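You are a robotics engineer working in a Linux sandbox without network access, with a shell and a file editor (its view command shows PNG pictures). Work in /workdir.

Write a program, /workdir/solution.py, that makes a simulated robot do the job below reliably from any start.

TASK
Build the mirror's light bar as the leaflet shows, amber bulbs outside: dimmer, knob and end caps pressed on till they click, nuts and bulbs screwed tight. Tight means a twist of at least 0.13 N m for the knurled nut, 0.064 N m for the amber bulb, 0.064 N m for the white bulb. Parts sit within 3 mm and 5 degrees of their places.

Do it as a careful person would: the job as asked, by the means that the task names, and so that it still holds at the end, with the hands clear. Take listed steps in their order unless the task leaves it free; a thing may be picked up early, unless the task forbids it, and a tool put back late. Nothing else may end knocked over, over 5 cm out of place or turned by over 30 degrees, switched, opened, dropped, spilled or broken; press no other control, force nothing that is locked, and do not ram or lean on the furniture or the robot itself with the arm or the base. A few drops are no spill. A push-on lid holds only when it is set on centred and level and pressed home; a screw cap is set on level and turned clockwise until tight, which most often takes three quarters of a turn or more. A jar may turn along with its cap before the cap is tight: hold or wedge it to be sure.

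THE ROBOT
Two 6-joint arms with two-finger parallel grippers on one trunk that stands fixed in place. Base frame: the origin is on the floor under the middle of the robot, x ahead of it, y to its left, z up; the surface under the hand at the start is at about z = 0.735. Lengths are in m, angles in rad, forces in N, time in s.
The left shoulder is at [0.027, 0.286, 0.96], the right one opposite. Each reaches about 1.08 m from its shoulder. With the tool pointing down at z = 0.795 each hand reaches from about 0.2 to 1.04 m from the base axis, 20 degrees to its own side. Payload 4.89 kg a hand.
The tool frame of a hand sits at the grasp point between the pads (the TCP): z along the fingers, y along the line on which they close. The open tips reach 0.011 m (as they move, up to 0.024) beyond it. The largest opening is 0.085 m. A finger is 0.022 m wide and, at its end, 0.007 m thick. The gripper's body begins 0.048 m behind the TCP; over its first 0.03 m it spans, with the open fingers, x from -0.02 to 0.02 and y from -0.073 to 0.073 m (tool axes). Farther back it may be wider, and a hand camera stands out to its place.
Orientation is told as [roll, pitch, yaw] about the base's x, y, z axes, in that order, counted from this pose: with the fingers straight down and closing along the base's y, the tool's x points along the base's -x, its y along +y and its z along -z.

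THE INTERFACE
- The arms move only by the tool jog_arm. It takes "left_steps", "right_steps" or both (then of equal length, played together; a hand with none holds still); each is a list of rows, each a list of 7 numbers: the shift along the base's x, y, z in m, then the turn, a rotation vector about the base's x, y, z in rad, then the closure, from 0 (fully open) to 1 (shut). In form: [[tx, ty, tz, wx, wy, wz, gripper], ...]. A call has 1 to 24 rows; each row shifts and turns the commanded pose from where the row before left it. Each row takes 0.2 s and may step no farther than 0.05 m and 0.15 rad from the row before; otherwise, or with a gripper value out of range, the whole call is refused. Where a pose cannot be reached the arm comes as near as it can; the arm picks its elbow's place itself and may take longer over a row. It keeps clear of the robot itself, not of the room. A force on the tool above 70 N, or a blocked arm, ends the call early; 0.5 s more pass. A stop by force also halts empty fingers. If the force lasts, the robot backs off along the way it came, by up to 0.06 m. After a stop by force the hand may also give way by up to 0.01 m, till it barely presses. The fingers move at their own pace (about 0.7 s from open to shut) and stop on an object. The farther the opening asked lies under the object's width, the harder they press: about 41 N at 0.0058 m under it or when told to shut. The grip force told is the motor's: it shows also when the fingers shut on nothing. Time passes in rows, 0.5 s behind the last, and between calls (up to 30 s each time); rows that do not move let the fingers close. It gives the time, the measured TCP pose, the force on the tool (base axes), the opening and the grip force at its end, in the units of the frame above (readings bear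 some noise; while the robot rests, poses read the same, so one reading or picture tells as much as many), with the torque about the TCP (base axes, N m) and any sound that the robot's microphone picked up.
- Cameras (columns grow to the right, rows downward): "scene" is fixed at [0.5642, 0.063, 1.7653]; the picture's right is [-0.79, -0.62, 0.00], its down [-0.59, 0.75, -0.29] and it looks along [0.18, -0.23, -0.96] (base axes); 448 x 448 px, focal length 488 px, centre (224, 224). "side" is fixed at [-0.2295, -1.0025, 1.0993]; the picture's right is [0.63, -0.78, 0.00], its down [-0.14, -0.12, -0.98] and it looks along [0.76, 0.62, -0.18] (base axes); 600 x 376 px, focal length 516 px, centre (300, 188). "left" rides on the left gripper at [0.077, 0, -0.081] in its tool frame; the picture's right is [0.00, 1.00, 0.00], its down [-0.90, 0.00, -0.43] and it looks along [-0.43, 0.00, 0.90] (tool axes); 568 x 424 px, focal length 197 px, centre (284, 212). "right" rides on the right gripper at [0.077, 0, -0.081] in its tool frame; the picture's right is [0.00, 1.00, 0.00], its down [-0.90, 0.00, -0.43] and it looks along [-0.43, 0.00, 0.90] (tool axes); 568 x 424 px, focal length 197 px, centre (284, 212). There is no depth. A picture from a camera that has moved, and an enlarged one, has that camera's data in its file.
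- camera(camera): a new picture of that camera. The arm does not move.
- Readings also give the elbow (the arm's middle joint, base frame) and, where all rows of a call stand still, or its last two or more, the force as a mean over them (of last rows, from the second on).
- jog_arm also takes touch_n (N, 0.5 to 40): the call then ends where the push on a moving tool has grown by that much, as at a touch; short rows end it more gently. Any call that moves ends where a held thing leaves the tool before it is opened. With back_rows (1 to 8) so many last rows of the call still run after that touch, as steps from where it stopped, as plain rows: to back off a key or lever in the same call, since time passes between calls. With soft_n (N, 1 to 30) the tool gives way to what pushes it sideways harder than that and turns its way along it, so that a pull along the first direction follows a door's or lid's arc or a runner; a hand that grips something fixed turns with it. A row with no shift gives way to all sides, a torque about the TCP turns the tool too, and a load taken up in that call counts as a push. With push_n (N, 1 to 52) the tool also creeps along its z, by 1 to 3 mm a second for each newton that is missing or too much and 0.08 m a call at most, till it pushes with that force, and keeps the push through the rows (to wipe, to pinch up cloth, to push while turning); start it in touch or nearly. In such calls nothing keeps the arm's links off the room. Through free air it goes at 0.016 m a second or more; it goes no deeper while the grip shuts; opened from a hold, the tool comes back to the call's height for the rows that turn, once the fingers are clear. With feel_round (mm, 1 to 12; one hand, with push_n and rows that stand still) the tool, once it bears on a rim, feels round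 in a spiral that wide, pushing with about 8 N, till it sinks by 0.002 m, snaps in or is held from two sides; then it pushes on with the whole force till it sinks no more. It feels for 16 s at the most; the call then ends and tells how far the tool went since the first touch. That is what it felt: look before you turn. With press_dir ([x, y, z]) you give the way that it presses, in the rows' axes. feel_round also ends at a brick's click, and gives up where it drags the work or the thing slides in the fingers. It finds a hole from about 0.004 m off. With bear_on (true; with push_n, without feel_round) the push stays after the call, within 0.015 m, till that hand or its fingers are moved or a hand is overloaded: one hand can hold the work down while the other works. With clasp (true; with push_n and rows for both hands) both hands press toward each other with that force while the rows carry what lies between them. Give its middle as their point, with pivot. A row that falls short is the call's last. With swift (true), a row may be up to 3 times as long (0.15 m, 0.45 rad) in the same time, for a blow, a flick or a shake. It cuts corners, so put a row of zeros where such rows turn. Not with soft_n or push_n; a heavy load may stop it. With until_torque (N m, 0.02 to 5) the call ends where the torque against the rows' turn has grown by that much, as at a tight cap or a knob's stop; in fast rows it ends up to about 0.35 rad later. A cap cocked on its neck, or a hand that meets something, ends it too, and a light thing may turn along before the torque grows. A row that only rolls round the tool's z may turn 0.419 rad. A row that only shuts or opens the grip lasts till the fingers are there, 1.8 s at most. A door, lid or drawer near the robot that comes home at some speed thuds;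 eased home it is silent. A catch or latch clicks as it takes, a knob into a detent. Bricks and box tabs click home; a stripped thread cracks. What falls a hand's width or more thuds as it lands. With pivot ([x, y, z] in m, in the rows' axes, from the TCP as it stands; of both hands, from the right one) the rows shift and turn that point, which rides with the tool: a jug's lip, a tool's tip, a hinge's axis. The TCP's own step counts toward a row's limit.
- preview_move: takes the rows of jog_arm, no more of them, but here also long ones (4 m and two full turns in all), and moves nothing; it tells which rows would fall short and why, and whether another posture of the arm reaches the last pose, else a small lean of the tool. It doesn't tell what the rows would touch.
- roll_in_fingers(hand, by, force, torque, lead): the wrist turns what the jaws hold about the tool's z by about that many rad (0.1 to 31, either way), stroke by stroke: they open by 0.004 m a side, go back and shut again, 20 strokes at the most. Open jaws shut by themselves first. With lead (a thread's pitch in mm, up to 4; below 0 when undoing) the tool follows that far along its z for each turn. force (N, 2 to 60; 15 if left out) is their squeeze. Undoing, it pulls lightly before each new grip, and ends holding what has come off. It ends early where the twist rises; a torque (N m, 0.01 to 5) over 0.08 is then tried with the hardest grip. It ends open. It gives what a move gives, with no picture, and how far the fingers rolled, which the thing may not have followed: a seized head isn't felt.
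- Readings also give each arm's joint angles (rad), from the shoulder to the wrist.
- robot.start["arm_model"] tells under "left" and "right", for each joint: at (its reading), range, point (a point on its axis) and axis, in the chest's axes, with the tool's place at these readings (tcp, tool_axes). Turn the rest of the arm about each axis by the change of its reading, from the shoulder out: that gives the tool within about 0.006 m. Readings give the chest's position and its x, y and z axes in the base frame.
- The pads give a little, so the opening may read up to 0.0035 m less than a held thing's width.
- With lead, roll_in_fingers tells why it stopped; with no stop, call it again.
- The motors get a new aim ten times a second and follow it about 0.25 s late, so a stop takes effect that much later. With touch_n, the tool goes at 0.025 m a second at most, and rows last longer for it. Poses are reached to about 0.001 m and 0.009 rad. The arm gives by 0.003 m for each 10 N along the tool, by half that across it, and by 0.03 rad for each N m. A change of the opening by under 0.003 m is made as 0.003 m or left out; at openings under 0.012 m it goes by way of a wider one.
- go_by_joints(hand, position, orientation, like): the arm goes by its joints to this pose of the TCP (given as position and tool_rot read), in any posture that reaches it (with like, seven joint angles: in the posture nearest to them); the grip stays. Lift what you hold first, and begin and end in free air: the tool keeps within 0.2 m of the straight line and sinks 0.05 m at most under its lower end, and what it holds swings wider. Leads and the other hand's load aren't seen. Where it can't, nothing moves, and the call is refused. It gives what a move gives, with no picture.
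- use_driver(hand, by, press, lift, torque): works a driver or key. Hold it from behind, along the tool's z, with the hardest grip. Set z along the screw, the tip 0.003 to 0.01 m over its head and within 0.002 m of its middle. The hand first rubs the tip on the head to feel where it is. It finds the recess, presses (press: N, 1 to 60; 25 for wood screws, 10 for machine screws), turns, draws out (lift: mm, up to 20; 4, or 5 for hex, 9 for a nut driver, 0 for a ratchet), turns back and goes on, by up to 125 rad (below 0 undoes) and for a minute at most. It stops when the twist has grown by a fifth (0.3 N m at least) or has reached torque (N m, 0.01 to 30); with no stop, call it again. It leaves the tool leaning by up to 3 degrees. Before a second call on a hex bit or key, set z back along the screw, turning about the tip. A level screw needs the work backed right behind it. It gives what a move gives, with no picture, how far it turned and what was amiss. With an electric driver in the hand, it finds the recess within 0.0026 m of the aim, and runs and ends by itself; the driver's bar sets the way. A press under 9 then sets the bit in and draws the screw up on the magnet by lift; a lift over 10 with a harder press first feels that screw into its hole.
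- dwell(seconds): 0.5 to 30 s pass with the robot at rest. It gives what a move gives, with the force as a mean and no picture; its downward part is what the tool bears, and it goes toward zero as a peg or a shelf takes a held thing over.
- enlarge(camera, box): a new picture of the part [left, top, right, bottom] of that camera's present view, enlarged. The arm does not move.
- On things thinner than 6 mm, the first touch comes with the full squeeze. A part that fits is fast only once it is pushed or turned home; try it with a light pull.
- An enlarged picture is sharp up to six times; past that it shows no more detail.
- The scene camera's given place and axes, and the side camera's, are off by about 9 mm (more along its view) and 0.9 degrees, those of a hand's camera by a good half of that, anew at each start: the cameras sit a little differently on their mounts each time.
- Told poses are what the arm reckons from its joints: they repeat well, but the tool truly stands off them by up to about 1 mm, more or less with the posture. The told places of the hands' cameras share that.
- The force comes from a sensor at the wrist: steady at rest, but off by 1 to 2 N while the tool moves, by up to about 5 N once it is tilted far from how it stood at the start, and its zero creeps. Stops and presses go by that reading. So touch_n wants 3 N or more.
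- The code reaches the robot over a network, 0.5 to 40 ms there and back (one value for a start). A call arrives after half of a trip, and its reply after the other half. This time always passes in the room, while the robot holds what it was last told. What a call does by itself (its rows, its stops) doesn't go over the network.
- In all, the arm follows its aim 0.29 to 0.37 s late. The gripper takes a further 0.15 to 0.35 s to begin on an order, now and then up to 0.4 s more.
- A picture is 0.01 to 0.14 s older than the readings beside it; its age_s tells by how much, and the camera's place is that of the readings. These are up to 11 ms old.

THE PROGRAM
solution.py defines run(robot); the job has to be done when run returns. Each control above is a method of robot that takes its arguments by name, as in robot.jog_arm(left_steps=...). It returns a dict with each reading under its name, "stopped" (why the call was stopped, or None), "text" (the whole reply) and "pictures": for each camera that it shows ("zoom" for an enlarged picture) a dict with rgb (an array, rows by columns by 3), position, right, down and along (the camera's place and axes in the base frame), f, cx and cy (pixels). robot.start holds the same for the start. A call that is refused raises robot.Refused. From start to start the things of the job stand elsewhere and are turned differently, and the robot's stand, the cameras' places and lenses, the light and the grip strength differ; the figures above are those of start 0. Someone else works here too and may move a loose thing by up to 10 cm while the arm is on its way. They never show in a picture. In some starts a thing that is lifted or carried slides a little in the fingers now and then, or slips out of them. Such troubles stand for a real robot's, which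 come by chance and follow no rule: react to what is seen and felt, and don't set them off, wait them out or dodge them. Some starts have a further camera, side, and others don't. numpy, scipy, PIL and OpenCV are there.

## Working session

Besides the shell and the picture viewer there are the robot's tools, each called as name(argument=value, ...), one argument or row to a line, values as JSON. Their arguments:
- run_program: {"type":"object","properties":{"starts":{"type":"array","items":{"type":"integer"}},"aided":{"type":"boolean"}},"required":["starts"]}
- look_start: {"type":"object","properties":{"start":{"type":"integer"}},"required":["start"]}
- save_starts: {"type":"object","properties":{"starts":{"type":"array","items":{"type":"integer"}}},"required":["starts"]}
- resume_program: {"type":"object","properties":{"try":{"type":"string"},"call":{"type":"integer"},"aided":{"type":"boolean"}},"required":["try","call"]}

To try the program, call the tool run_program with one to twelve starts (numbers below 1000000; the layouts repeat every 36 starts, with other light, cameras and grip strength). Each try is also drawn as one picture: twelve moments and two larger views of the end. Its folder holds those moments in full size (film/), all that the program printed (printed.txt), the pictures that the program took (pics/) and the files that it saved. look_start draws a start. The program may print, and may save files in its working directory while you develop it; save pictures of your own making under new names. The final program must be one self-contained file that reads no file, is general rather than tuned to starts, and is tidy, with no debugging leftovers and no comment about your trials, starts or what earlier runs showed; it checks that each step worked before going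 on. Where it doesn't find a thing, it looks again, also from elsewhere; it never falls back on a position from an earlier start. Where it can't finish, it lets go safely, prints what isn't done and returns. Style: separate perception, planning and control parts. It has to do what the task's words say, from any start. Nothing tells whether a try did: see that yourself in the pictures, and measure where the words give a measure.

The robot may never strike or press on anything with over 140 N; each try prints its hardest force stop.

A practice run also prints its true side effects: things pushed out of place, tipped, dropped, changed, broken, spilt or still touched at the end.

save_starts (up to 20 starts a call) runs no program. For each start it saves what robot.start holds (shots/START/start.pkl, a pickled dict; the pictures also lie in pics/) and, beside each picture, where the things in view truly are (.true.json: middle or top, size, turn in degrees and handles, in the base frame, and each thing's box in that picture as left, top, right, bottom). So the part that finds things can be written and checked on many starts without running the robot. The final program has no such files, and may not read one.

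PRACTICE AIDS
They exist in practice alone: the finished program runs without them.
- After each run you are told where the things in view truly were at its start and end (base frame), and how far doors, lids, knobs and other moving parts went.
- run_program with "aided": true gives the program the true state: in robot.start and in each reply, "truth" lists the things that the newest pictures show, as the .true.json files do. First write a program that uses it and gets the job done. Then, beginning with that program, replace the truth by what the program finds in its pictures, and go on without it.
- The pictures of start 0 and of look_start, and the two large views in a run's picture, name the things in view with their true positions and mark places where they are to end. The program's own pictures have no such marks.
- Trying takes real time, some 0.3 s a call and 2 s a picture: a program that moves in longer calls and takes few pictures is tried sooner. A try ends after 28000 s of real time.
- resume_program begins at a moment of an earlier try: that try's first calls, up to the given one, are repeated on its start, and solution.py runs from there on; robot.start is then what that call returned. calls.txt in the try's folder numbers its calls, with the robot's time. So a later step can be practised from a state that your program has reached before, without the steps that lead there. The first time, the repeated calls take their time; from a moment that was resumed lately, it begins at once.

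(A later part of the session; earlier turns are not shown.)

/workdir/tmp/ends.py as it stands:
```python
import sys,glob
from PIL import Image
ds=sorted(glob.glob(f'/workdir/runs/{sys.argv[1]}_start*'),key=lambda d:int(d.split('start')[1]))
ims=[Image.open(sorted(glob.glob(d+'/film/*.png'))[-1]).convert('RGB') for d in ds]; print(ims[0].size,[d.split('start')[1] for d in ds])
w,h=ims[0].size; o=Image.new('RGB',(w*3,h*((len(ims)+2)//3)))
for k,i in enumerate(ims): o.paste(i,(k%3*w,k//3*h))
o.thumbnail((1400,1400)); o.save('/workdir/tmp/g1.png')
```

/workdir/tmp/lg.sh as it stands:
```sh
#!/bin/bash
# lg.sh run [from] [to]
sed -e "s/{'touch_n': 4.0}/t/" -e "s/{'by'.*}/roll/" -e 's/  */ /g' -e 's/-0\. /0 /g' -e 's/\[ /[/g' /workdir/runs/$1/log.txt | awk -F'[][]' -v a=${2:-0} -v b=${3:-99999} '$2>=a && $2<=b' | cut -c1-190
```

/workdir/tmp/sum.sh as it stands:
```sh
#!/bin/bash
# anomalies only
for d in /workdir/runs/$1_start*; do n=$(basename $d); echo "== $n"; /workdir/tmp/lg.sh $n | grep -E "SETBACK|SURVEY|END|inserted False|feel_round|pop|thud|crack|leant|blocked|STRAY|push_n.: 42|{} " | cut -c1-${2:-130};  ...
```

View /workdir/tmp/g1.png

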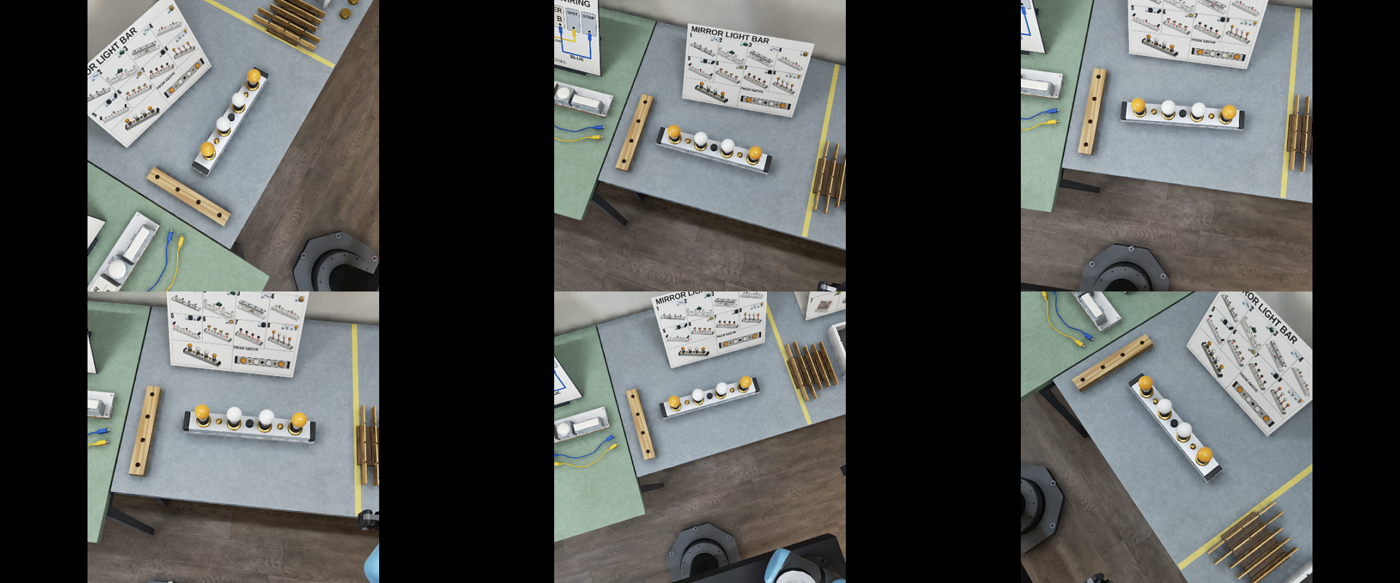

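run_program(
  starts=[40,41,42,43,45,46],
)

```text
start 40: the program ran to its end; ended at 1804 s after 532 calls; force stops 0; side effects: none; picture: runs/044_start40/film.png
truly, at the start (base frame, m): lamp rail middle [0.705, -0.21, 0.77], turned -90.0 degrees; steel cover middle [0.819, -0.21, 0.748], turned -91.0 degrees; brass rosette middle [0.561, 0.017, 0.74], turned -69.0 degrees; lamp sleeve middle [0.637, -0.217, 0.746], turned 86.0 degrees; brass rosette middle [0.493, -0.1, 0.74], turned -59.0 degrees; lamp sleeve middle [0.539, -0.535, 0.746], turned 116.0 degrees; brass rosette middle [0.564, -0.186, 0.74], turned -37.0 degrees; lamp sleeve middle [0.646, -0.535, 0.746], turned 152.0 degrees; brass rosette middle [0.531, -0.275, 0.74], turned 15.0 degrees; lamp sleeve middle [0.696, -0.466, 0.746], turned -82.0 degrees; dimmer module middle [0.852, -0.482, 0.75], turned -25.0 degrees; knurled nut middle [0.552, -0.593, 0.743], turned 105.0 degrees; end cap middle [0.807, 0.011, 0.749], turned -82.0 degrees; knurled nut middle [0.606, -0.386, 0.743], turned -114.0 degrees; end cap middle [0.934, -0.513, 0.743], turned -36.0 degrees; dimmer knob middle [0.571, -0.334, 0.743], turned 10.0 degrees
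truly, at the end (base frame, m): lamp rail middle [0.704, -0.214, 0.77], turned -91.0 degrees; steel cover middle [0.705, -0.215, 0.763], turned -90.0 degrees; brass rosette middle [0.705, -0.071, 0.781], turned -38.0 degrees; lamp sleeve middle [0.705, -0.072, 0.797], turned -157.0 degrees; brass rosette middle [0.705, -0.166, 0.781], turned -16.0 degrees; lamp sleeve middle [0.702, -0.357, 0.797], turned 72.0 degrees; brass rosette middle [0.703, -0.262, 0.781], turned -65.0 degrees; lamp sleeve middle [0.703, -0.261, 0.797], turned 133.0 degrees; brass rosette middle [0.703, -0.357, 0.781], turned -134.0 degrees; lamp sleeve middle [0.705, -0.166, 0.797], turned 36.0 degrees; dimmer module middle [0.705, -0.214, 0.77], turned -91.0 degrees; knurled nut middle [0.703, -0.309, 0.784], turned 102.0 degrees; end cap middle [0.706, -0.017, 0.764], turned -90.0 degrees; knurled nut middle [0.705, -0.119, 0.784], turned -8.0 degrees; end cap middle [0.702, -0.412, 0.764], turned -90.0 degrees; dimmer knob middle [0.705, -0.214, 0.787], turned -61.0 degrees
The light bar is built.

start 41: the program ran to its end; ended at 1935 s after 597 calls; force stops 0; side effects: none; picture: runs/044_start41/film.png
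truly, at the start (base frame, m): lamp rail middle [0.83, -0.265, 0.77], turned -90.0 degrees; steel cover middle [0.922, -0.217, 0.748], turned 89.0 degrees; brass rosette middle [0.682, -0.102, 0.74], turned -73.0 degrees; lamp sleeve middle [1.034, -0.433, 0.746], turned 0.0 degrees; brass rosette middle [0.716, -0.272, 0.74], turned 112.0 degrees; lamp sleeve middle [0.714, -0.489, 0.746], turned -173.0 degrees; brass rosette middle [0.72, -0.179, 0.74], turned 151.0 degrees; lamp sleeve middle [0.605, -0.347, 0.746], turned -129.0 degrees; brass rosette middle [0.695, -0.422, 0.74], turned -21.0 degrees; lamp sleeve middle [0.974, -0.532, 0.746], turned -104.0 degrees; dimmer module middle [0.644, -0.656, 0.75], turned 168.0 degrees; knurled nut middle [0.75, -0.339, 0.743], turned 177.0 degrees; end cap middle [0.992, 0.011, 0.743], turned 166.0 degrees; knurled nut middle [0.713, -0.33, 0.743], turned -98.0 degrees; end cap middle [0.787, -0.528, 0.743], turned -112.0 degrees; dimmer knob middle [0.998, -0.632, 0.743], turned 155.0 degrees
truly, at the end (base frame, m): lamp rail middle [0.828, -0.27, 0.77], turned -90.0 degrees; steel cover middle [0.828, -0.27, 0.763], turned 91.0 degrees; brass rosette middle [0.826, -0.127, 0.781], turned 73.0 degrees; lamp sleeve middle [0.827, -0.222, 0.797], turned -6.0 degrees; brass rosette middle [0.828, -0.317, 0.781], turned -178.0 degrees; lamp sleeve middle [0.829, -0.317, 0.797], turned -158.0 degrees; brass rosette middle [0.827, -0.222, 0.781], turned -91.0 degrees; lamp sleeve middle [0.826, -0.127, 0.797], turned -24.0 degrees; brass rosette middle [0.829, -0.412, 0.781], turned -5.0 degrees; lamp sleeve middle [0.829, -0.412, 0.797], turned -103.0 degrees; dimmer module middle [0.828, -0.27, 0.77], turned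 -89.0 degrees; knurled nut middle [0.829, -0.365, 0.784], turned -129.0 degrees; end cap middle [0.826, -0.072, 0.764], turned -90.0 degrees; knurled nut middle [0.827, -0.175, 0.784], turned -30.0 degrees; end cap middle [0.829, -0.467, 0.764], turned 90.0 degrees; dimmer knob middle [0.828, -0.27, 0.787], turned 122.0 degrees
Setback: the knob is not where it was.
The light bar is built.

start 42: the program ran to its end; ended at 1834 s after 523 calls; force stops 0; side effects: none; picture: runs/044_start42/film.png
truly, at the start (base frame, m): lamp rail middle [0.718, -0.116, 0.77], turned -88.0 degrees; steel cover middle [0.841, -0.114, 0.748], turned -83.0 degrees; brass rosette middle [0.611, 0.042, 0.74], turned 114.0 degrees; lamp sleeve middle [0.762, -0.428, 0.746], turned 76.0 degrees; brass rosette middle [0.632, -0.069, 0.74], turned -164.0 degrees; lamp sleeve middle [0.518, -0.502, 0.746], turned 40.0 degrees; brass rosette middle [0.548, -0.094, 0.74], turned 139.0 degrees; lamp sleeve middle [0.541, -0.39, 0.746], turned -141.0 degrees; brass rosette middle [0.593, -0.173, 0.74], turned -11.0 degrees; lamp sleeve middle [0.606, -0.296, 0.746], turned 175.0 degrees; dimmer module middle [0.671, -0.412, 0.75], turned 15.0 degrees; knurled nut middle [0.645, -0.341, 0.743], turned -95.0 degrees; end cap middle [0.831, 0.127, 0.749], turned -71.0 degrees; knurled nut middle [0.814, -0.446, 0.743], turned -4.0 degrees; end cap middle [0.58, -0.237, 0.743], turned -97.0 degrees; dimmer knob middle [0.768, -0.374, 0.743], turned -161.0 degrees
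truly, at the end (base frame, m): lamp rail middle [0.72, -0.117, 0.77], turned -88.0 degrees; steel cover middle [0.719, -0.117, 0.763], turned -88.0 degrees; brass rosette middle [0.714, 0.025, 0.781], turned -14.0 degrees; lamp sleeve middle [0.721, -0.164, 0.797], turned 53.0 degrees; brass rosette middle [0.718, -0.069, 0.781], turned 89.0 degrees; lamp sleeve middle [0.725, -0.259, 0.797], turned -22.0 degrees; brass rosette middle [0.721, -0.165, 0.781], turned -97.0 degrees; lamp sleeve middle [0.717, -0.07, 0.797], turned 162.0 degrees; brass rosette middle [0.725, -0.259, 0.781], turned -26.0 degrees; lamp sleeve middle [0.714, 0.025, 0.797], turned -98.0 degrees; dimmer module middle [0.72, -0.117, 0.77], turned 92.0 degrees; knurled nut middle [0.716, -0.022, 0.784], turned -84.0 degrees; end cap middle [0.712, 0.081, 0.764], turned 92.0 degrees; knurled nut middle [0.724, -0.212, 0.784], turned 56.0 degrees; end cap middle [0.728, -0.314, 0.764], turned 92.0 degrees; dimmer knob middle [0.72, -0.117, 0.787], turned -146.0 degrees
The light bar is built.

start 43: the program ran to its end; ended at 1850 s after 550 calls; force stops 0; side effects: none; picture: runs/044_start43/film.png
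truly, at the start (base frame, m): lamp rail middle [0.756, -0.22, 0.77], turned 85.0 degrees; steel cover middle [0.885, -0.164, 0.748], turned 88.0 degrees; brass rosette middle [0.644, 0.01, 0.74], turned -89.0 degrees; lamp sleeve middle [0.624, -0.081, 0.746], turned -69.0 degrees; brass rosette middle [0.566, 0.041, 0.74], turned 84.0 degrees; lamp sleeve middle [0.583, -0.38, 0.746], turned 173.0 degrees; brass rosette middle [0.588, -0.216, 0.74], turned -119.0 degrees; lamp sleeve middle [0.75, -0.49, 0.746], turned 8.0 degrees; brass rosette middle [0.739, 0.031, 0.74], turned -169.0 degrees; lamp sleeve middle [0.891, -0.432, 0.746], turned 148.0 degrees; dimmer module middle [0.634, -0.299, 0.75], turned 133.0 degrees; knurled nut middle [0.578, -0.548, 0.743], turned 0.0 degrees; end cap middle [0.778, 0.207, 0.743], turned -77.0 degrees; knurled nut middle [0.836, -0.405, 0.743], turned 57.0 degrees; end cap middle [0.649, -0.379, 0.743], turned 67.0 degrees; dimmer knob middle [0.958, -0.462, 0.743], turned 112.0 degrees
truly, at the end (base frame, m): lamp rail middle [0.756, -0.221, 0.77], turned 85.0 degrees; steel cover middle [0.757, -0.221, 0.763], turned 85.0 degrees; brass rosette middle [0.752, -0.268, 0.781], turned -136.0 degrees; lamp sleeve middle [0.768, -0.078, 0.797], turned -32.0 degrees; brass rosette middle [0.768, -0.078, 0.781], turned 67.0 degrees; lamp sleeve middle [0.76, -0.173, 0.797], turned -101.0 degrees; brass rosette middle [0.744, -0.362, 0.781], turned 177.0 degrees; lamp sleeve middle [0.744, -0.362, 0.797], turned -28.0 degrees; brass rosette middle [0.76, -0.173, 0.781], turned 139.0 degrees; lamp sleeve middle [0.752, -0.267, 0.797], turned -115.0 degrees; dimmer module middle [0.757, -0.221, 0.77], turned 85.0 degrees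; knurled nut middle [0.748, -0.315, 0.784], turned 10.0 degrees; end cap middle [0.773, -0.024, 0.764], turned -95.0 degrees; knurled nut middle [0.764, -0.126, 0.784], turned 123.0 degrees; end cap middle [0.74, -0.417, 0.764], turned -95.0 degrees; dimmer knob middle [0.757, -0.221, 0.787], turned -169.0 degrees
The light bar is built.

start 45: the program ran to its end; ended at 1907 s after 624 calls; force stops 0; side effects: none; picture: runs/044_start45/film.png
truly, at the start (base frame, m): lamp rail middle [0.837, -0.08, 0.77], turned -88.0 degrees; steel cover middle [0.92, -0.06, 0.748], turned -90.0 degrees; brass rosette middle [0.697, 0.121, 0.74], turned 149.0 degrees; lamp sleeve middle [0.942, -0.374, 0.746], turned -89.0 degrees; brass rosette middle [0.616, 0.167, 0.74], turned -40.0 degrees; lamp sleeve middle [0.779, -0.354, 0.746], turned 66.0 degrees; brass rosette middle [0.696, 0.029, 0.74], turned 158.0 degrees; lamp sleeve middle [0.743, -0.278, 0.746], turned 9.0 degrees; brass rosette middle [0.646, -0.043, 0.74], turned 88.0 degrees; lamp sleeve middle [0.648, -0.426, 0.746], turned 162.0 degrees; dimmer module middle [0.657, -0.116, 0.75], turned -78.0 degrees; knurled nut middle [0.715, -0.197, 0.743], turned -80.0 degrees; end cap middle [0.894, 0.304, 0.743], turned -28.0 degrees; knurled nut middle [0.653, -0.348, 0.743], turned 12.0 degrees; end cap middle [0.953, -0.292, 0.743], turned -67.0 degrees; dimmer knob middle [0.739, -0.156, 0.743], turned -12.0 degrees
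truly, at the end (base frame, m): lamp rail middle [0.836, -0.081, 0.77], turned -89.0 degrees; steel cover middle [0.837, -0.081, 0.763], turned -89.0 degrees; brass rosette middle [0.835, -0.033, 0.781], turned -146.0 degrees; lamp sleeve middle [0.837, -0.129, 0.797], turned -38.0 degrees; brass rosette middle [0.833, 0.062, 0.781], turned 169.0 degrees; lamp sleeve middle [0.835, -0.034, 0.797], turned 99.0 degrees; brass rosette middle [0.837, -0.129, 0.781], turned 140.0 degrees; lamp sleeve middle [0.833, 0.061, 0.797], turned 7.0 degrees; brass rosette middle [0.839, -0.223, 0.781], turned 46.0 degrees; lamp sleeve middle [0.84, -0.224, 0.797], turned 98.0 degrees; dimmer module middle [0.837, -0.081, 0.77], turned -89.0 degrees; knurled nut middle [0.835, 0.014, 0.784], turned 4.0 degrees; end cap middle [0.833, 0.116, 0.764], turned 91.0 degrees; knurled nut middle [0.838, -0.176, 0.784], turned 49.0 degrees; end cap middle [0.84, -0.279, 0.764], turned 92.0 degrees; dimmer knob middle [0.837, -0.081, 0.787], turned -138.0 degrees
Setback: the amber bulb is not between the fingers.
The light bar is built.

start 46: the program ran to its end; ended at 2106 s after 682 calls; force stops 0; side effects: none; picture: runs/044_start46/film.png
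truly, at the start (base frame, m): lamp rail middle [0.827, -0.113, 0.77], turned 89.0 degrees; steel cover middle [0.96, -0.176, 0.748], turned -90.0 degrees; brass rosette middle [0.724, 0.042, 0.74], turned 54.0 degrees; lamp sleeve middle [0.626, -0.298, 0.746], turned -90.0 degrees; brass rosette middle [0.604, -0.032, 0.74], turned -133.0 degrees; lamp sleeve middle [0.637, -0.472, 0.746], turned -58.0 degrees; brass rosette middle [0.685, -0.07, 0.74], turned -116.0 degrees; lamp sleeve middle [1.023, -0.491, 0.746], turned 95.0 degrees; brass rosette middle [0.743, -0.228, 0.74], turned -93.0 degrees; lamp sleeve middle [0.822, -0.428, 0.746], turned -20.0 degrees; dimmer module middle [0.906, -0.451, 0.75], turned 57.0 degrees; knurled nut middle [0.648, -0.382, 0.743], turned -70.0 degrees; end cap middle [0.945, 0.07, 0.749], turned -100.0 degrees; knurled nut middle [0.691, -0.265, 0.743], turned 76.0 degrees; end cap middle [0.734, -0.461, 0.743], turned 113.0 degrees; dimmer knob middle [0.75, -0.31, 0.743], turned -103.0 degrees
truly, at the end (base frame, m): lamp rail middle [0.827, -0.115, 0.77], turned 89.0 degrees; steel cover middle [0.828, -0.115, 0.763], turned -91.0 degrees; brass rosette middle [0.829, 0.027, 0.781], turned 85.0 degrees; lamp sleeve middle [0.829, 0.027, 0.797], turned -103.0 degrees; brass rosette middle [0.827, -0.068, 0.781], turned -180.0 degrees; lamp sleeve middle [0.825, -0.163, 0.797], turned -46.0 degrees; brass rosette middle [0.826, -0.162, 0.781], turned -177.0 degrees; lamp sleeve middle [0.824, -0.257, 0.797], turned 94.0 degrees; brass rosette middle [0.824, -0.257, 0.781], turned -111.0 degrees; lamp sleeve middle [0.828, -0.067, 0.797], turned 70.0 degrees; dimmer module middle [0.827, -0.115, 0.77], turned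 89.0 degrees; knurled nut middle [0.825, -0.21, 0.784], turned 43.0 degrees; end cap middle [0.823, -0.312, 0.764], turned 89.0 degrees; knurled nut middle [0.828, -0.02, 0.784], turned 18.0 degrees; end cap middle [0.83, 0.083, 0.764], turned 88.0 degrees; dimmer knob middle [0.827, -0.115, 0.787], turned -82.0 degrees
Setback: the cap is not between the fingers.
Setback: the sleeve is not where it was.
The light bar is built.
```

```bash
cd /workdir; tmp/sum.sh 044 120; python3 tmp/ends.py 044; for s in 45 46; do n=$(grep -m1 "not between" runs/044_start$s/log.txt | sed 's/\[\([0-9]*\)\].*/\1/'); echo; tmp/lg.sh 044_start$s $((n-22)) $((n+2)); done
```

```text
== 044_start40
[40] SURVEY 257s [0.7044, -0.2098] 90.2 19 19 cov:0.92 rac:0.78 whi:0.92 nut:0.86 kno:0.86 sle:0.86 cap:0.86 sle:0.80 di
[532] END 1126s
== 044_start41
[40] SURVEY 275s [0.8299, -0.2646] 90.5 19 19 cov:0.83 rac:0.70 sle:0.99 sle:0.98 sle:0.97 cap:0.95 kno:0.92 nut:0.89 sl
[195] SETBACK the knob is not where it was
[237] SURVEY 628s [0.8281, -0.265] 90.4 14 14 rac:0.73 sle:0.99 sle:0.96 sle:0.94 sle:0.93 cap:0.92 ros:0.83 kno:0.83 ro
[597] END 1223s
== 044_start42
[39] SURVEY 235s [0.7183, -0.116] 92.3 19 19 cov:0.94 rac:0.80 kno:0.99 sle:0.96 nut:0.94 sle:0.92 dim:0.91 nut:0.86 amb
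[523] END 1105s
== 044_start43
[40] SURVEY 269s [0.7559, -0.2198] 84.9 19 19 cov:0.89 rac:0.62 nut:0.97 sle:0.94 sle:0.90 kno:0.90 sle:0.89 cap:0.88 wh
[550] END 1144s
== 044_start45
[39] SURVEY 272s [0.8366, -0.0802] 91.8 19 19 cov:0.93 rac:0.82 sle:0.96 cap:0.89 cap:0.88 sle:0.88 sle:0.87 whi:0.84 di
[247] l {} z 40.3 F [1. 0.6 6.6] op 0.0581 pop 
[469] r {} z 79.1 F [1.2 -0.1 0.9] op 0.0363 the held thing left the tool stopped in row 5 (right hand)=the held thing l
[469] SETBACK the amber bulb is not between the fingers
[511] SURVEY 905s [0.8358, -0.0796] 91.6 3 3 rac:0.90 whi:0.86 amb:0.81 whi:0.78
[624] END 1205s
== 044_start46
[39] SURVEY 255s [0.8272, -0.1129] 89.4 19 19 cov:0.97 rac:0.79 kno:0.96 sle:0.89 dim:0.86 cap:0.84 sle:0.82 whi:0.81 sl
[178] r {} z 69.5 F [0.4 0.8 -1.3] op 0.0471 the held thing left the tool stopped in row 5 (right hand)=the held thing l
[178] SETBACK the cap is not between the fingers
[220] SURVEY 602s [0.8262, -0.1151] 89.0 15 15 rac:0.79 kno:0.94 sle:0.91 cap:0.91 whi:0.86 sle:0.85 sle:0.82 sle:0.81 a
[465] SETBACK the sleeve is not where it was
[510] SURVEY 886s [0.8265, -0.1143] 89.1 5 5 rac:0.78 sle:0.82 amb:0.80 whi:0.75 amb:0.74 whi:0.60
[682] END 1298s
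(640, 400) ['40', '41', '42', '43', '45', '46']

[448] l t z 126.4 F [-0.1 0.4 0.2] op 0.0576 
[448] feel err [0.3 0.3 0.2 -0.1 0 0.1]
[448] grip err [0.3 0.3 0.2 -0.1 0 0.1]
[449] opening 0.4 force 19.8
[450] l roll z 120.8 F [-0.6 0.2 -0.6] op 0.0645 fingers rolled=16.214 strokes=7
[451] l roll z 120.8 F [-0.2 0. 0.1] op 0.0645 fingers rolled=0.506 strokes=1
[452] l roll z 120.9 F [-0.7 0.2 -0.3] op 0.0645 fingers rolled=0.506 strokes=1
[453] l roll z 121.0 F [-0.1 0.1 -0.2] op 0.0645 fingers rolled=0.506 strokes=1
[454] l roll z 121.0 F [-0.5 0. -0.3] op 0.0645 fingers rolled=0.506 strokes=1
[455] l roll z 121.7 F [-0.4 0.1 -0.4] op 0.0645 the twist at the wrist rose to the torque asked for fingers rolled=0.157 strokes=2
[458] rail True [-2.2 0.5 0 ] -0.59 sup 0.79 n 139 [0.61 0.16]
[458] seated? [0.2 0.2 0.9 -0.1 0. 0 ] 1.00
[458] MOVE 845s amber bulb right at [0.984, 0.057] tilt 41,47 cost 3.1 -> the amber bulb at -142 mm
[463] part amber bulb [-7.2 0.6 -0.1 0. 0 -6.7] merit 0.66 sup 0.98
[463] MOVE 851s amber bulb right at [0.976, 0.058] tilt 41,43 cost 2.8 -> the amber bulb at -142 mm
[465] part amber bulb [-0.3 0.2 -0.1 0. 0 -0.2] merit 0.61 sup 0.98
[467] r t z 35.2 F [0.5 1.2 1.2] op 0.0576 
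[467] feel err [-0.3 -0.3 0.4 0.1 0 -0.2]
[467] grip err [-0.3 -0.3 0.4 0.1 0 -0.2]
[468] opening -1.5 force 19.2
[469] r {} z 79.1 F [1.2 -0.1 0.9] op 0.0363 the held thing left the tool stopped in row 5 (right hand)=the held thing left the tool; the commanded pose is now the measured one
[469] SETBACK the amber bulb is not between the fingers

[159] part cap [-0.2 0.6 0 0. 0. -1.1] merit 0.44 sup 0.17
[159] part cap [-0.2 0.6 0 0. 0. -1.1] merit 0.44 sup 0.17
[161] l t z 29.1 F [-2.1 -0.8 1.7] op 0.0315 
[161] feel err [0 0.4 0.6 -0.1 0.1 0.2]
[161] grip err [0 0.4 0.6 -0.1 0.1 0.2]
[162] opening -0.2 force 26.2
[165] held cap fit [-0.3 0.3 0.5 0. 0.9 0. ] sup 0.82 n 51 spread [0.7 0.3 0.5 0.6 0.7 0.4]
[167] l t z 29.1 F [-2.4 -0.3 2.3] op 0.0168 TOUCH stopped in row 5 (left hand)=the force on the tool changed by as much as was asked; the commanded pose now lies on the row's line, as far a
[167] feel err [0.8 0.5 3.9 0.1 0. -0.1]
[169] MOVE 512s cap right at [0.734, -0.461] tilt 45,45 cost 5.1 -> [0.732, -0.142]
[174] part cap [0.8 -0.3 -0.2 0. 0 1.9] merit 0.65 sup 0.98
[176] r t z 24.2 F [0.1 0.9 -0.8] op 0.0729 
[176] feel err [0.2 -0.4 0.4 0.1 0. 0.3]
[176] grip err [0.2 -0.4 0.4 0.1 0. 0.3]
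[177] opening 0.4 force 37.4
[178] r {} z 69.5 F [0.4 0.8 -1.3] op 0.0471 the held thing left the tool stopped in row 5 (right hand)=the held thing left the tool; the commanded pose is now the measured one
[178] SETBACK the cap is not between the fingers
```

View /workdir/tmp/g1.png

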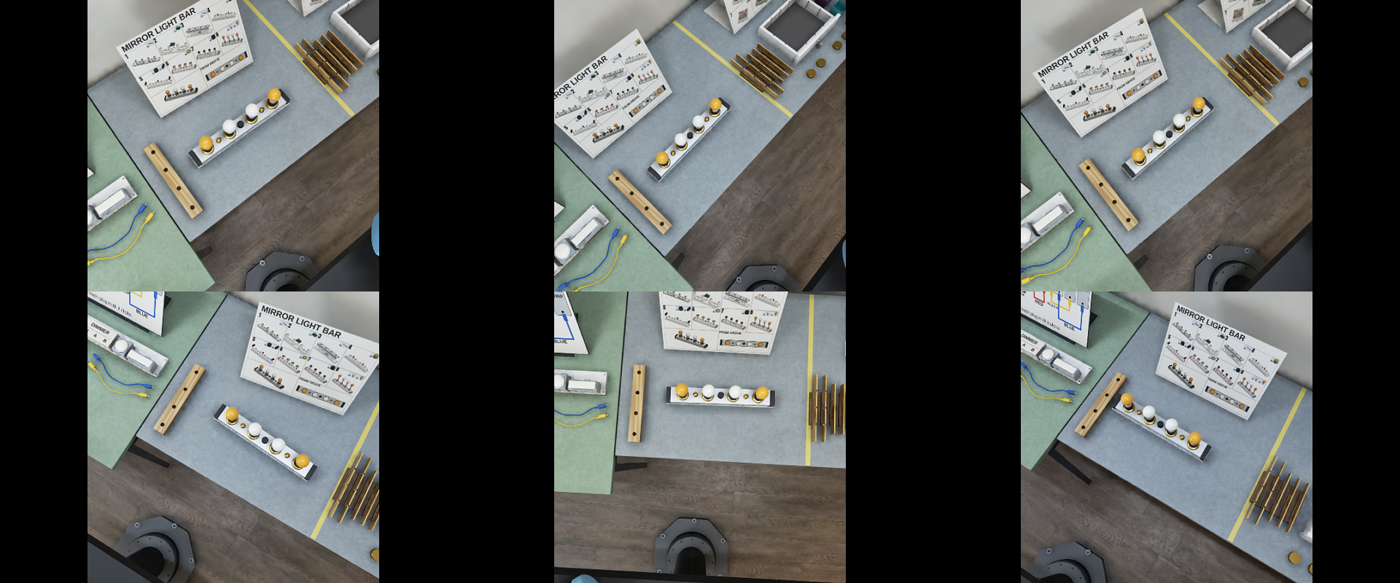

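```bash
cd /workdir && tmp/lg.sh 044_start45 228 262; cat src/10_shapes.py src/20_view.py
```

```text
[228] MOVE 576s cap left at [0.736, -0.06] tilt 0,0 cost 2.0 -> the cap at +198 mm
[233] part cap [-1.5 1.6 -0.3 0 0 0.4] merit 0.72 sup 0.97
[235] l t z 25.1 F [-0.2 -0.3 0.5] op 0.0719 
[235] feel err [0.1 -0.8 0.3 0.1 0.2 0 ]
[235] grip err [0.1 -0.8 0.3 0.1 0.2 0 ]
[236] opening 0.1 force 24.7
[239] held cap fit [-0.5 0. 0.7 -0.2 -1.1 0.2] sup 0.94 n 103 spread [0.6 0.3 0.6 0.4 1.3 0.4]
[239] rail True [-0.4 -0.2 0 ] 0.07 sup 0.97 n 136 [0.54 0.11]
[241] held cap fit [-0.6 -0.1 0.7 -0.1 -1.3 0.2] sup 0.96 n 105 spread [0.6 0.3 0.6 0.4 1.3 0.4]
[243] l t z 57.4 F [-0.1 -0.2 0.3] op 0.0581 
[243] feel err [0.5 -0.6 0. -0.3 0.1 0.3]
[245] l t z 41.4 F [0.1 0. 1.6] op 0.0581 TOUCH stopped in row 5 (left hand)=the force on the tool changed by as much as was asked; the commanded pose now lies on the row's line, as far alon
[245] feel err [0. 0.2 4. 0.2 -0.4 -0.2]
[245] inserted True [0.2 0.3 1. 0.2 -0.4 -0.2]
[246] l {'push_n': 12} z 40.3 F [-3. 1.7 12.6] op 0.0581 snap 
[247] l {} z 40.3 F [1. 0.6 6.6] op 0.0581 pop 
[248] eased z 40.3 [-0.1 0.5 2.8]
[249] l {'push_n': 26} z 39.9 F [-6.6 3. 24.4] op 0.0581 snap 
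[252] eased z 40.0 [0. 0.4 2.9]
[256] rail False [-0.9 -0.4 0 ] -0.17 sup 0.93 n 41 [2.4 0.35]
[256] seated? [0.6 -0.2 -0.3 -0.2 0. 0 ] 0.60
[256] MOVE 600s cap right at [0.66, -0.186] tilt 0,0 cost 0.8 -> the cap at -198 mm
[260] part cap [-1.1 1. -0.1 0 0 -0.5] merit 0.63 sup 0.87
[262] r t z 24.8 F [0.2 -0.7 -0.3] op 0.0719 
[262] feel err [-0.5 -0.1 -0.2 0. 0. 0.1]
[262] grip err [-0.5 -0.1 -0.2 0. 0. 0.1]


# ======================================================================================================================
# GEOMETRY: the parts of the kit and the gripper, as convex pieces
# ======================================================================================================================

def circle(radius, z, x=0.0, y=0.0, count=40):
    a = np.linspace(0, 2 * np.pi, count, endpoint=False)
    return np.c_[x + radius * np.cos(a), y + radius * np.sin(a), np.full(count, z)] * MM


def lathe(profile, x=0.0, y=0.0, count=40):
    """Points of a turned piece, from (radius, height) pairs in mm."""
    return np.vstack([circle(r, z, x, y, count) for r, z in profile])


def block(xs, ys, zs, bevel=0.0):
    """Corners of a box with bevelled edges, from its spans in mm."""
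    spans = np.array([xs, ys, zs], float)
    middle, half = spans.mean(1), np.abs(spans[:, 1] - spans[:, 0]) / 2
    signs = np.array(list(itertools.product((-1, 1), repeat=3)))
    return np.vstack([middle + signs * (half - bevel * (1 - axis)) for axis in np.eye(3)]) * MM


def rod(a, b, radius):
    """Points of a round rod between two points in mm."""
    a, b = np.array(a) * MM, np.array(b) * MM
    side = unit(np.cross(b - a, UP))
    ring = circle(radius, 0, count=12) @ np.array([side, np.cross(unit(b - a), side), unit(b - a)])
    return np.vstack([a + ring, b + ring])


def resample(points, pixels, step):
    """Evenly spaced points, and their outward normals in the picture, along a closed convex outline."""
    edges = np.roll(pixels, -1, 0) - pixels
    lengths = np.linalg.norm(edges, axis=1)
    run = np.r_[0, np.cumsum(lengths)]
    at = np.linspace(0, run[-1], int(np.clip(run[-1] / step, 8, 400)), endpoint=False)
    k = np.clip(np.searchsorted(run, at, side="right") - 1, 0, len(points) - 1)
    share = ((at - run[k]) / np.maximum(lengths[k], 1e-9))[:, None]
    normals = unit(edges[k][:, ::-1] * (1, -1))
    normals *= np.sign(np.sum(normals * (pixels[k] - pixels.mean(0)), 1, keepdims=True))
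    return points[k] + share * (np.roll(points, -1, 0)[k] - points[k]), normals


def silhouette(points, project, step):
    """Points and normals along the outline of a convex set of points."""
    pixels = project(points)
    order = cv2.convexHull(pixels.astype(np.float32), returnPoints=False)[:, 0]
    return resample(points[order], pixels[order], step)


def skin(points, spacing):
    """Points about `spacing` apart all over the surface of a convex piece, its corners among them."""
    hull = ConvexHull(points)
    cloud = [points[hull.vertices]]
    for triangle in points[hull.simplices]:
        n = int(np.linalg.norm(triangle - np.roll(triangle, 1, 0), axis=1).max() / spacing * 2) + 1
        cloud.append(np.array([(i, j, n - i - j) for i in range(n + 1) for j in range(n + 1 - i)]) @ triangle / n)
    cloud = np.vstack(cloud)
    return cloud[np.unique(np.round(cloud / spacing), axis=0, return_index=True)[1]]


# Tones: how a piece stands out from what is behind it.
PLAIN, DARK, PALE, YELLOW, BLUISH, DARK_OR_PALE = 0, 1, -1, 2, -2, 3


class Solid:
    """A convex piece."""

    def __init__(self, points, tone=DARK):
        hull = ConvexHull(points)
        self.points = points[hull.vertices]
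        self.planes = np.unique(hull.equations.round(6), axis=0)
        self.tone = tone

    def moved(self, T, tone=None):
        other = copy.copy(self)
        other.points, other.planes = apply(T, self.points), self.planes @ inverse(T)
        other.tone = self.tone if tone is None else tone
        return other

    def top(self, xy):
        """The height of the upper surface over some places within its footprint."""
        roof = self.planes[self.planes[:, 2] > 0.05]
        return (-(xy @ roof[:, :2].T + roof[:, 3]) / roof[:, 2]).min(1)

    def before(self, to_camera):
        """The corners of so much of the piece as lies in front of a camera."""
        depth = apply(to_camera, self.points)[:, 2] - 0.03
        front, back = self.points[depth > 0][:, None], self.points[depth <= 0]
        share = depth[depth > 0][:, None] / (depth[depth > 0][:, None] - depth[depth <= 0])
        return np.vstack([front[:, 0], (front + share[..., None] * (back - front)).reshape(-1, 3)])

    def entry(self, eye, points, margin):
        """Where the rays from the eye (0) through the points (1) enter the piece; infinite where they miss it."""
        outside = self.planes[:, :3] @ eye + self.planes[:, 3] - margin
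        rate = (points - eye) @ self.planes[:, :3].T
        at = -outside / np.where(np.abs(rate) < 1e-12, 1e-12, rate)
        enter = np.where(rate < 0, at, 0).max(1)
        leave = np.where(rate >= 0, at, np.inf).min(1)
        return np.where(enter < leave, enter, np.inf)


class Bore:
    """What one sees through a row of round openings in a piece, the outermost first."""

    def __init__(self, piece, rims, tone=DARK):
        self.piece, self.rims, self.tone = piece, rims, tone

    def outline(self, project, step):
        rings = [project(rim) for rim in self.rims]
        points, normals = [], []
        for i, rim in enumerate(self.rims):
            p, n = resample(rim, rings[i], step)
            pixels, keep = project(p), np.ones(len(p), bool)
            for other in rings[:i] + rings[i + 1:]:
                edges, to = np.roll(other, -1, 0) - other, pixels[:, None] - other
                side = edges[:, 0] * to[..., 1] - edges[:, 1] * to[..., 0]
                keep &= (side > 0).all(1) | (side < 0).all(1)
            points.append(p[keep])
            normals.append(n[keep])
        return np.vstack(points), np.vstack(normals)

    def faces(self, eye):
        rim = self.rims[0]
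        return unit(np.cross(rim[1] - rim[0], rim[2] - rim[1])) @ unit(eye - rim.mean(0)) > 0.2


@dataclass
class Shape:
    solids: list
    bores: list = field(default_factory=list)

    @cached_property
    def points(self):
        return np.vstack([solid.points for solid in self.solids])

    @cached_property
    def middle(self):
        """The middle of the main piece."""
        return (self.solids[0].points.min(0) + self.solids[0].points.max(0)) / 2

    @cached_property
    def skin(self):
        return np.vstack([skin(solid.points, 0.008) for solid in self.solids])

    def at(self, T, tone=None):
        """The solids of the shape at a pose."""
        return [solid.moved(T, tone) for solid in self.solids]


# ======================================================================================================================
# PERCEPTION
# ======================================================================================================================

CAMERA_ON_TOOL = pose((0.077, 0, -0.0817), Rotation.from_matrix(
    np.array([[0, 1, 0], [-0.9026, 0, -0.4305], [-0.4305, 0, 0.9026]]).T).as_matrix())


class View:
    """A picture of a hand's camera, with the hand's pose. `mounts` holds each camera's pose on its tool."""

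    def __init__(self, picture, hand, tool, opening, mounts):
        self.rgb = np.ascontiguousarray(picture["rgb"])
        self.f = float(picture["f"])
        self.centre = np.array([picture["cx"], picture["cy"]], float) - 0.5
        self.hand, self.tool, self.opening, self.mounts = hand, tool, opening, mounts
        self.size = np.array(self.rgb.shape[1::-1])
        self.darkness = -(self.smooth.min(2) / 160) ** 1.25
        self.yellowness = self.smooth @ np.array([0.5, 0.5, -1], np.float32) / 120 + 0.7 * self.darkness
        self.masked_for, self.mask = None, None

    @property
    def smooth(self):
        return cv2.GaussianBlur(self.rgb.astype(np.float32), (0, 0), 0.8)

    @property
    def clear(self):
        """A mask of the pixels that the gripper surely leaves free."""
        mount = self.mounts[self.hand]
        if self.masked_for is not mount:
            margin = 0.006 if mount is CAMERA_ON_TOOL else 0.0012
            self.masked_for, self.mask = mount, np.ones(self.rgb.shape[:2], np.uint8)
            for points in gripper_pieces(self.opening)[:7]:
                grown = (points[:, None] + margin * np.vstack([np.eye(3), -np.eye(3)])).reshape(-1, 3)
                self.paint(self.mask, apply(self.tool, grown), 0)
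        return self.mask

    @cached_property
    def tints(self):
        """For each colour of the kit and of the bench, how much each pixel has it (0 to 255)."""
        r, g, b = self.smooth[::3, ::3].reshape(-1, 3).T
        greyish = (b > 0.99 * r) & (b > 0.96 * g) & (b < 1.45 * r) & (g > 75) & (g < 205)
        bench = np.median(np.c_[r, g, b][greyish], 0) if greyish.any() else np.array([135, 146, 154], np.float32)
        red, light, blue = np.moveaxis(np.log(self.smooth / bench + 0.03), 2, 0)
        warm, yellow = red - light, light - blue
        plain = ramp(np.abs(warm) + np.abs(yellow), 0.42, 0.26)
        shares = {"black": ramp(light, -0.2, -0.8) * plain,
                  "brass": ramp(yellow, 0.38, 0.52) * ramp(warm, 0.05, 0.15),
                  "amber": ramp(yellow, 0.55, 0.8) * ramp(warm, 0.12, 0.2) * ramp(light, -0.7, -0.4),
                  "wood": ramp(yellow, 0.2, 0.28) * ramp(warm, 0.1, 0.16),
                  "green": ramp(warm, -0.2, -0.32) * ramp(yellow, 0.0, 0.1),
                  "white": ramp(light, 0.08, 0.26) * ramp(np.abs(warm - 0.06) + np.abs(yellow - 0.05), 0.22, 0.11),
                  "glare": ramp(light, 0.22, 0.36),
                  "tape": ramp(light, 0.1, 0.2) * ramp(warm, 0.2, 0.15) * ramp(np.abs(yellow - 0.45), 0.35, 0.25),
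                  "bare": (ramp(light, -0.68, -0.55) * ramp(light + 2 * np.maximum(warm, -0.05), 0.36, 0.28)
                           * ramp(np.abs(warm + 0.03), 0.17, 0.12) * ramp(np.abs(yellow - 0.07), 0.22, 0.16))}
        return {name: np.round(255 * share).astype(np.uint8) for name, share in shares.items()}

    @property
    def camera(self):
        return self.tool @ self.mounts[self.hand]

    def pixels(self, in_camera):
        return self.centre + self.f * in_camera[..., :2] / np.maximum(in_camera[..., 2:], 0.005)

    def project(self, points):
        return self.pixels(apply(inverse(self.camera), points))

    def on_plane(self, pixels, z):
        rays = np.concatenate([(pixels - self.centre) / self.f, np.ones_like(pixels[..., :1])], -1)
        rays = rays @ self.camera[:3, :3].T
        return self.camera[:3, 3] + rays * (z - self.camera[2, 3]) / np.minimum(rays[..., 2:], -1e-3)

    def scale(self, point):
        """Pixels for each metre at a point."""
        return self.f / max(apply(inverse(self.camera), point)[2], 0.02)

    def sample(self, image, pixels, nearest=False):
        values = cv2.remap(image, np.atleast_2d(pixels[..., 0]).astype(np.float32),
                           np.atleast_2d(pixels[..., 1]).astype(np.float32),
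                           cv2.INTER_NEAREST if nearest else cv2.INTER_LINEAR, borderMode=cv2.BORDER_CONSTANT)
        return values if pixels.ndim > 2 else values[0]

    def tint(self, name, pixels):
        """How much some pixels have a tint (0 to 1)."""
        return self.sample(self.tints[name], pixels) / np.float32(255)

    def ink(self, pixels, tones):
        """Along each row of pixels, what is higher within a piece of that row's tone than around it."""
        darkness, yellowness = self.sample(self.darkness, pixels), self.sample(self.yellowness, pixels)
        return np.sign(tones)[:, None] * np.where(np.abs(tones)[:, None] == YELLOW, yellowness, darkness)

    def beside(self, solids):
        """A mask of the pixels that neither the gripper nor any of some solids covers."""
        mask, to_camera = self.clear.copy(), inverse(self.camera)
        for solid in solids:
            if len(corners := solid.before(to_camera)):
                self.paint(mask, corners, 0)
        return mask

    def shows(self, points):
        return self.sample(self.clear, self.project(points), nearest=True) > 0

    def around(self, points, solids):
        """Those of some solids that overlap a set of points in the picture, or nearly do."""
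        pixels, margin = self.project(points), 0.006 * self.scale(points[0])
        low, high = pixels.min(0) - margin, pixels.max(0) + margin
        spans = ((solid, self.project(solid.points)) for solid in solids)
        return [solid for solid, span in spans if np.all(span.max(0) > low) and np.all(span.min(0) < high)]

    def paint(self, image, points, value):
        """Fill the outline of a convex set of points."""
        hull = cv2.convexHull(np.clip(self.project(points), -2e4, 2e4).astype(np.float32))
        cv2.fillConvexPoly(image, np.round(hull * 16).astype(np.int32), value, shift=4)


@dataclass
class Edges:
    """Points of a shape's outline, with where the picture shows them."""
    points: np.ndarray
    normals: np.ndarray
    found: np.ndarray
    tried: int


def visible_outline(view, shape, to_camera, blockers):
    """Points, normals and tones of the outlines of a shape that nothing hides."""
    def project(points):
        return view.pixels(apply(to_camera, points))

    eye = inverse(to_camera)[:3, 3]
    rows = [np.zeros((0, 6))]
    for piece in shape.solids + shape.bores:
        is_bore = isinstance(piece, Bore)
        if piece.tone and is_bore and piece.faces(eye) and apply(to_camera, piece.rims[0])[:, 2].min() > 0.01:
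            points, normals = piece.outline(project, 3.0)
        elif piece.tone and not is_bore and len(corners := piece.before(to_camera)):
            points, normals = silhouette(corners, project, 3.0)
        else:
            continue
        keep = np.all((project(points) > 2) & (project(points) < view.size - 3), 1)
        for other in shape.solids + blockers:
            if not keep.any():
                break
            if other is not piece and not (is_bore and other is piece.piece):
                limit = np.inf if other.tone == piece.tone and not is_bore else 0.997
                keep[keep] = ~(other.entry(eye, points[keep], 0.0002) < limit)
        rows.append(np.c_[points, normals, np.full(len(points), piece.tone)][keep])
    rows = np.vstack(rows)
    return rows[:, :3], rows[:, 3:5], rows[:, 5]


def find_edges(view, shape, to_camera, reach, blockers=(), in_hand=False):
    """Search the picture across a shape's outline, up to `reach` to either side."""
    points, normals, tones = visible_outline(view, shape, to_camera, list(blockers))
    if not len(points):
        return Edges(points, normals, np.zeros((0, 2)), 0)
    in_camera = apply(to_camera, points)
    pixels = view.pixels(in_camera)
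    widths = np.maximum(reach * view.f / in_camera[:, 2], 2.5)[:, None]
    offsets = np.arange(-np.ceil(widths.max()) - 2, np.ceil(widths.max()) + 2.1, 0.5)
    line = pixels[:, None] + offsets[:, None] * normals[:, None]
    along = normals[:, None, ::-1] * (1, -1)
    ink = sum(view.ink(line + k * along, tones) for k in (-1, 0, 1)) / 3
    free = view.sample(np.ones_like(view.clear) if in_hand else view.clear, line, nearest=True) > 0
    free &= np.all((line > 1) & (line < view.size - 2), 2)
    drop = (ink[:, :-4] - ink[:, 4:]) * (free[:, :-4] & free[:, 4:])
    drop[tones == DARK_OR_PALE] = np.abs(drop[tones == DARK_OR_PALE])
    offsets = offsets[2:-2]
    peaks = (drop >= np.roll(drop, 1, 1)) & (drop >= np.roll(drop, -1, 1)) & (np.abs(offsets) <= widths)
    merit = np.sqrt(np.maximum(drop, 0)) * peaks * (1 - 0.5 * (offsets / widths) ** 2)
    best = np.clip(merit.argmax(1), 1, len(offsets) - 2)
    rows = np.arange(len(points))
    before, top, after = drop[rows, best - 1], drop[rows, best], drop[rows, best + 1]
    offset = offsets[best] + 0.25 * (before - after) / np.minimum(before - 2 * top + after, -1e-6)
    seen = free[:, free.shape[1] // 2]
    good = seen & (top > 0.045) & (merit[rows, best] > 0)
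    return Edges(points[good], normals[good], (pixels + offset[:, None] * normals)[good], int(seen.sum()))


@dataclass
class Sighting:
    """A shape in a view; `to_camera` gives its pose in the camera's frame for the numbers being fitted."""
    view: View
    shape: Shape
    to_camera: callable
    blockers: tuple = ()
    in_hand: bool = False


@dataclass
class Fit:
    x: np.ndarray
    support: float
    count: int
    spread: np.ndarray


def fit_edges(sightings, sigmas, reaches):
    """Find the numbers, near zero within their sigmas, that lay the shapes' outlines on the pictures' edges."""
    sigmas = np.asarray(sigmas, float)
    x, normal = np.zeros(len(sigmas)), np.eye(len(sigmas))
    for reach in reaches:
        edges = [find_edges(s.view, s.shape, s.to_camera(x * sigmas), reach, s.blockers, s.in_hand) for s in sightings]
        tried = sum(e.tried for e in edges)
        if sum(len(e.points) for e in edges) < 8:
            return Fit(x * sigmas, 0.0, 0, sigmas)
        scales = np.concatenate([s.view.f / apply(s.to_camera(x * sigmas), e.points)[:, 2]
                                 for s, e in zip(sightings, edges)])

        def misses(x):
            return np.concatenate([
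                np.sum((s.view.pixels(apply(s.to_camera(x * sigmas), e.points)) - e.found) * e.normals, 1)
                for s, e in zip(sightings, edges)])

        noise = np.hypot(0.7, 0.0002 * scales)
        miss = misses(x)
        jacobian = np.array([(misses(x + 1e-3 * axis) - miss) * 1e3 for axis in np.eye(len(x))]).T
        step = np.zeros(len(x))
        for width in np.geomspace(0.7, 0.2, 6):
            weight = 1 / (1 + ((miss + jacobian @ step) / np.maximum(width * reach * scales, 0.6)) ** 2) ** 2
            weight /= 4 * noise ** 2
            normal = jacobian.T @ (weight[:, None] * jacobian) + np.eye(len(x))
            step = -np.linalg.solve(normal, jacobian.T @ (weight * miss) + x)
        x = x + step
    close = np.abs(misses(x)) < np.hypot(1.0, 0.0005 * scales)
    return Fit(x * sigmas, close.sum() / max(tried, 1), int(close.sum()),
               np.sqrt(np.diag(np.linalg.inv(normal))) * sigmas)
```

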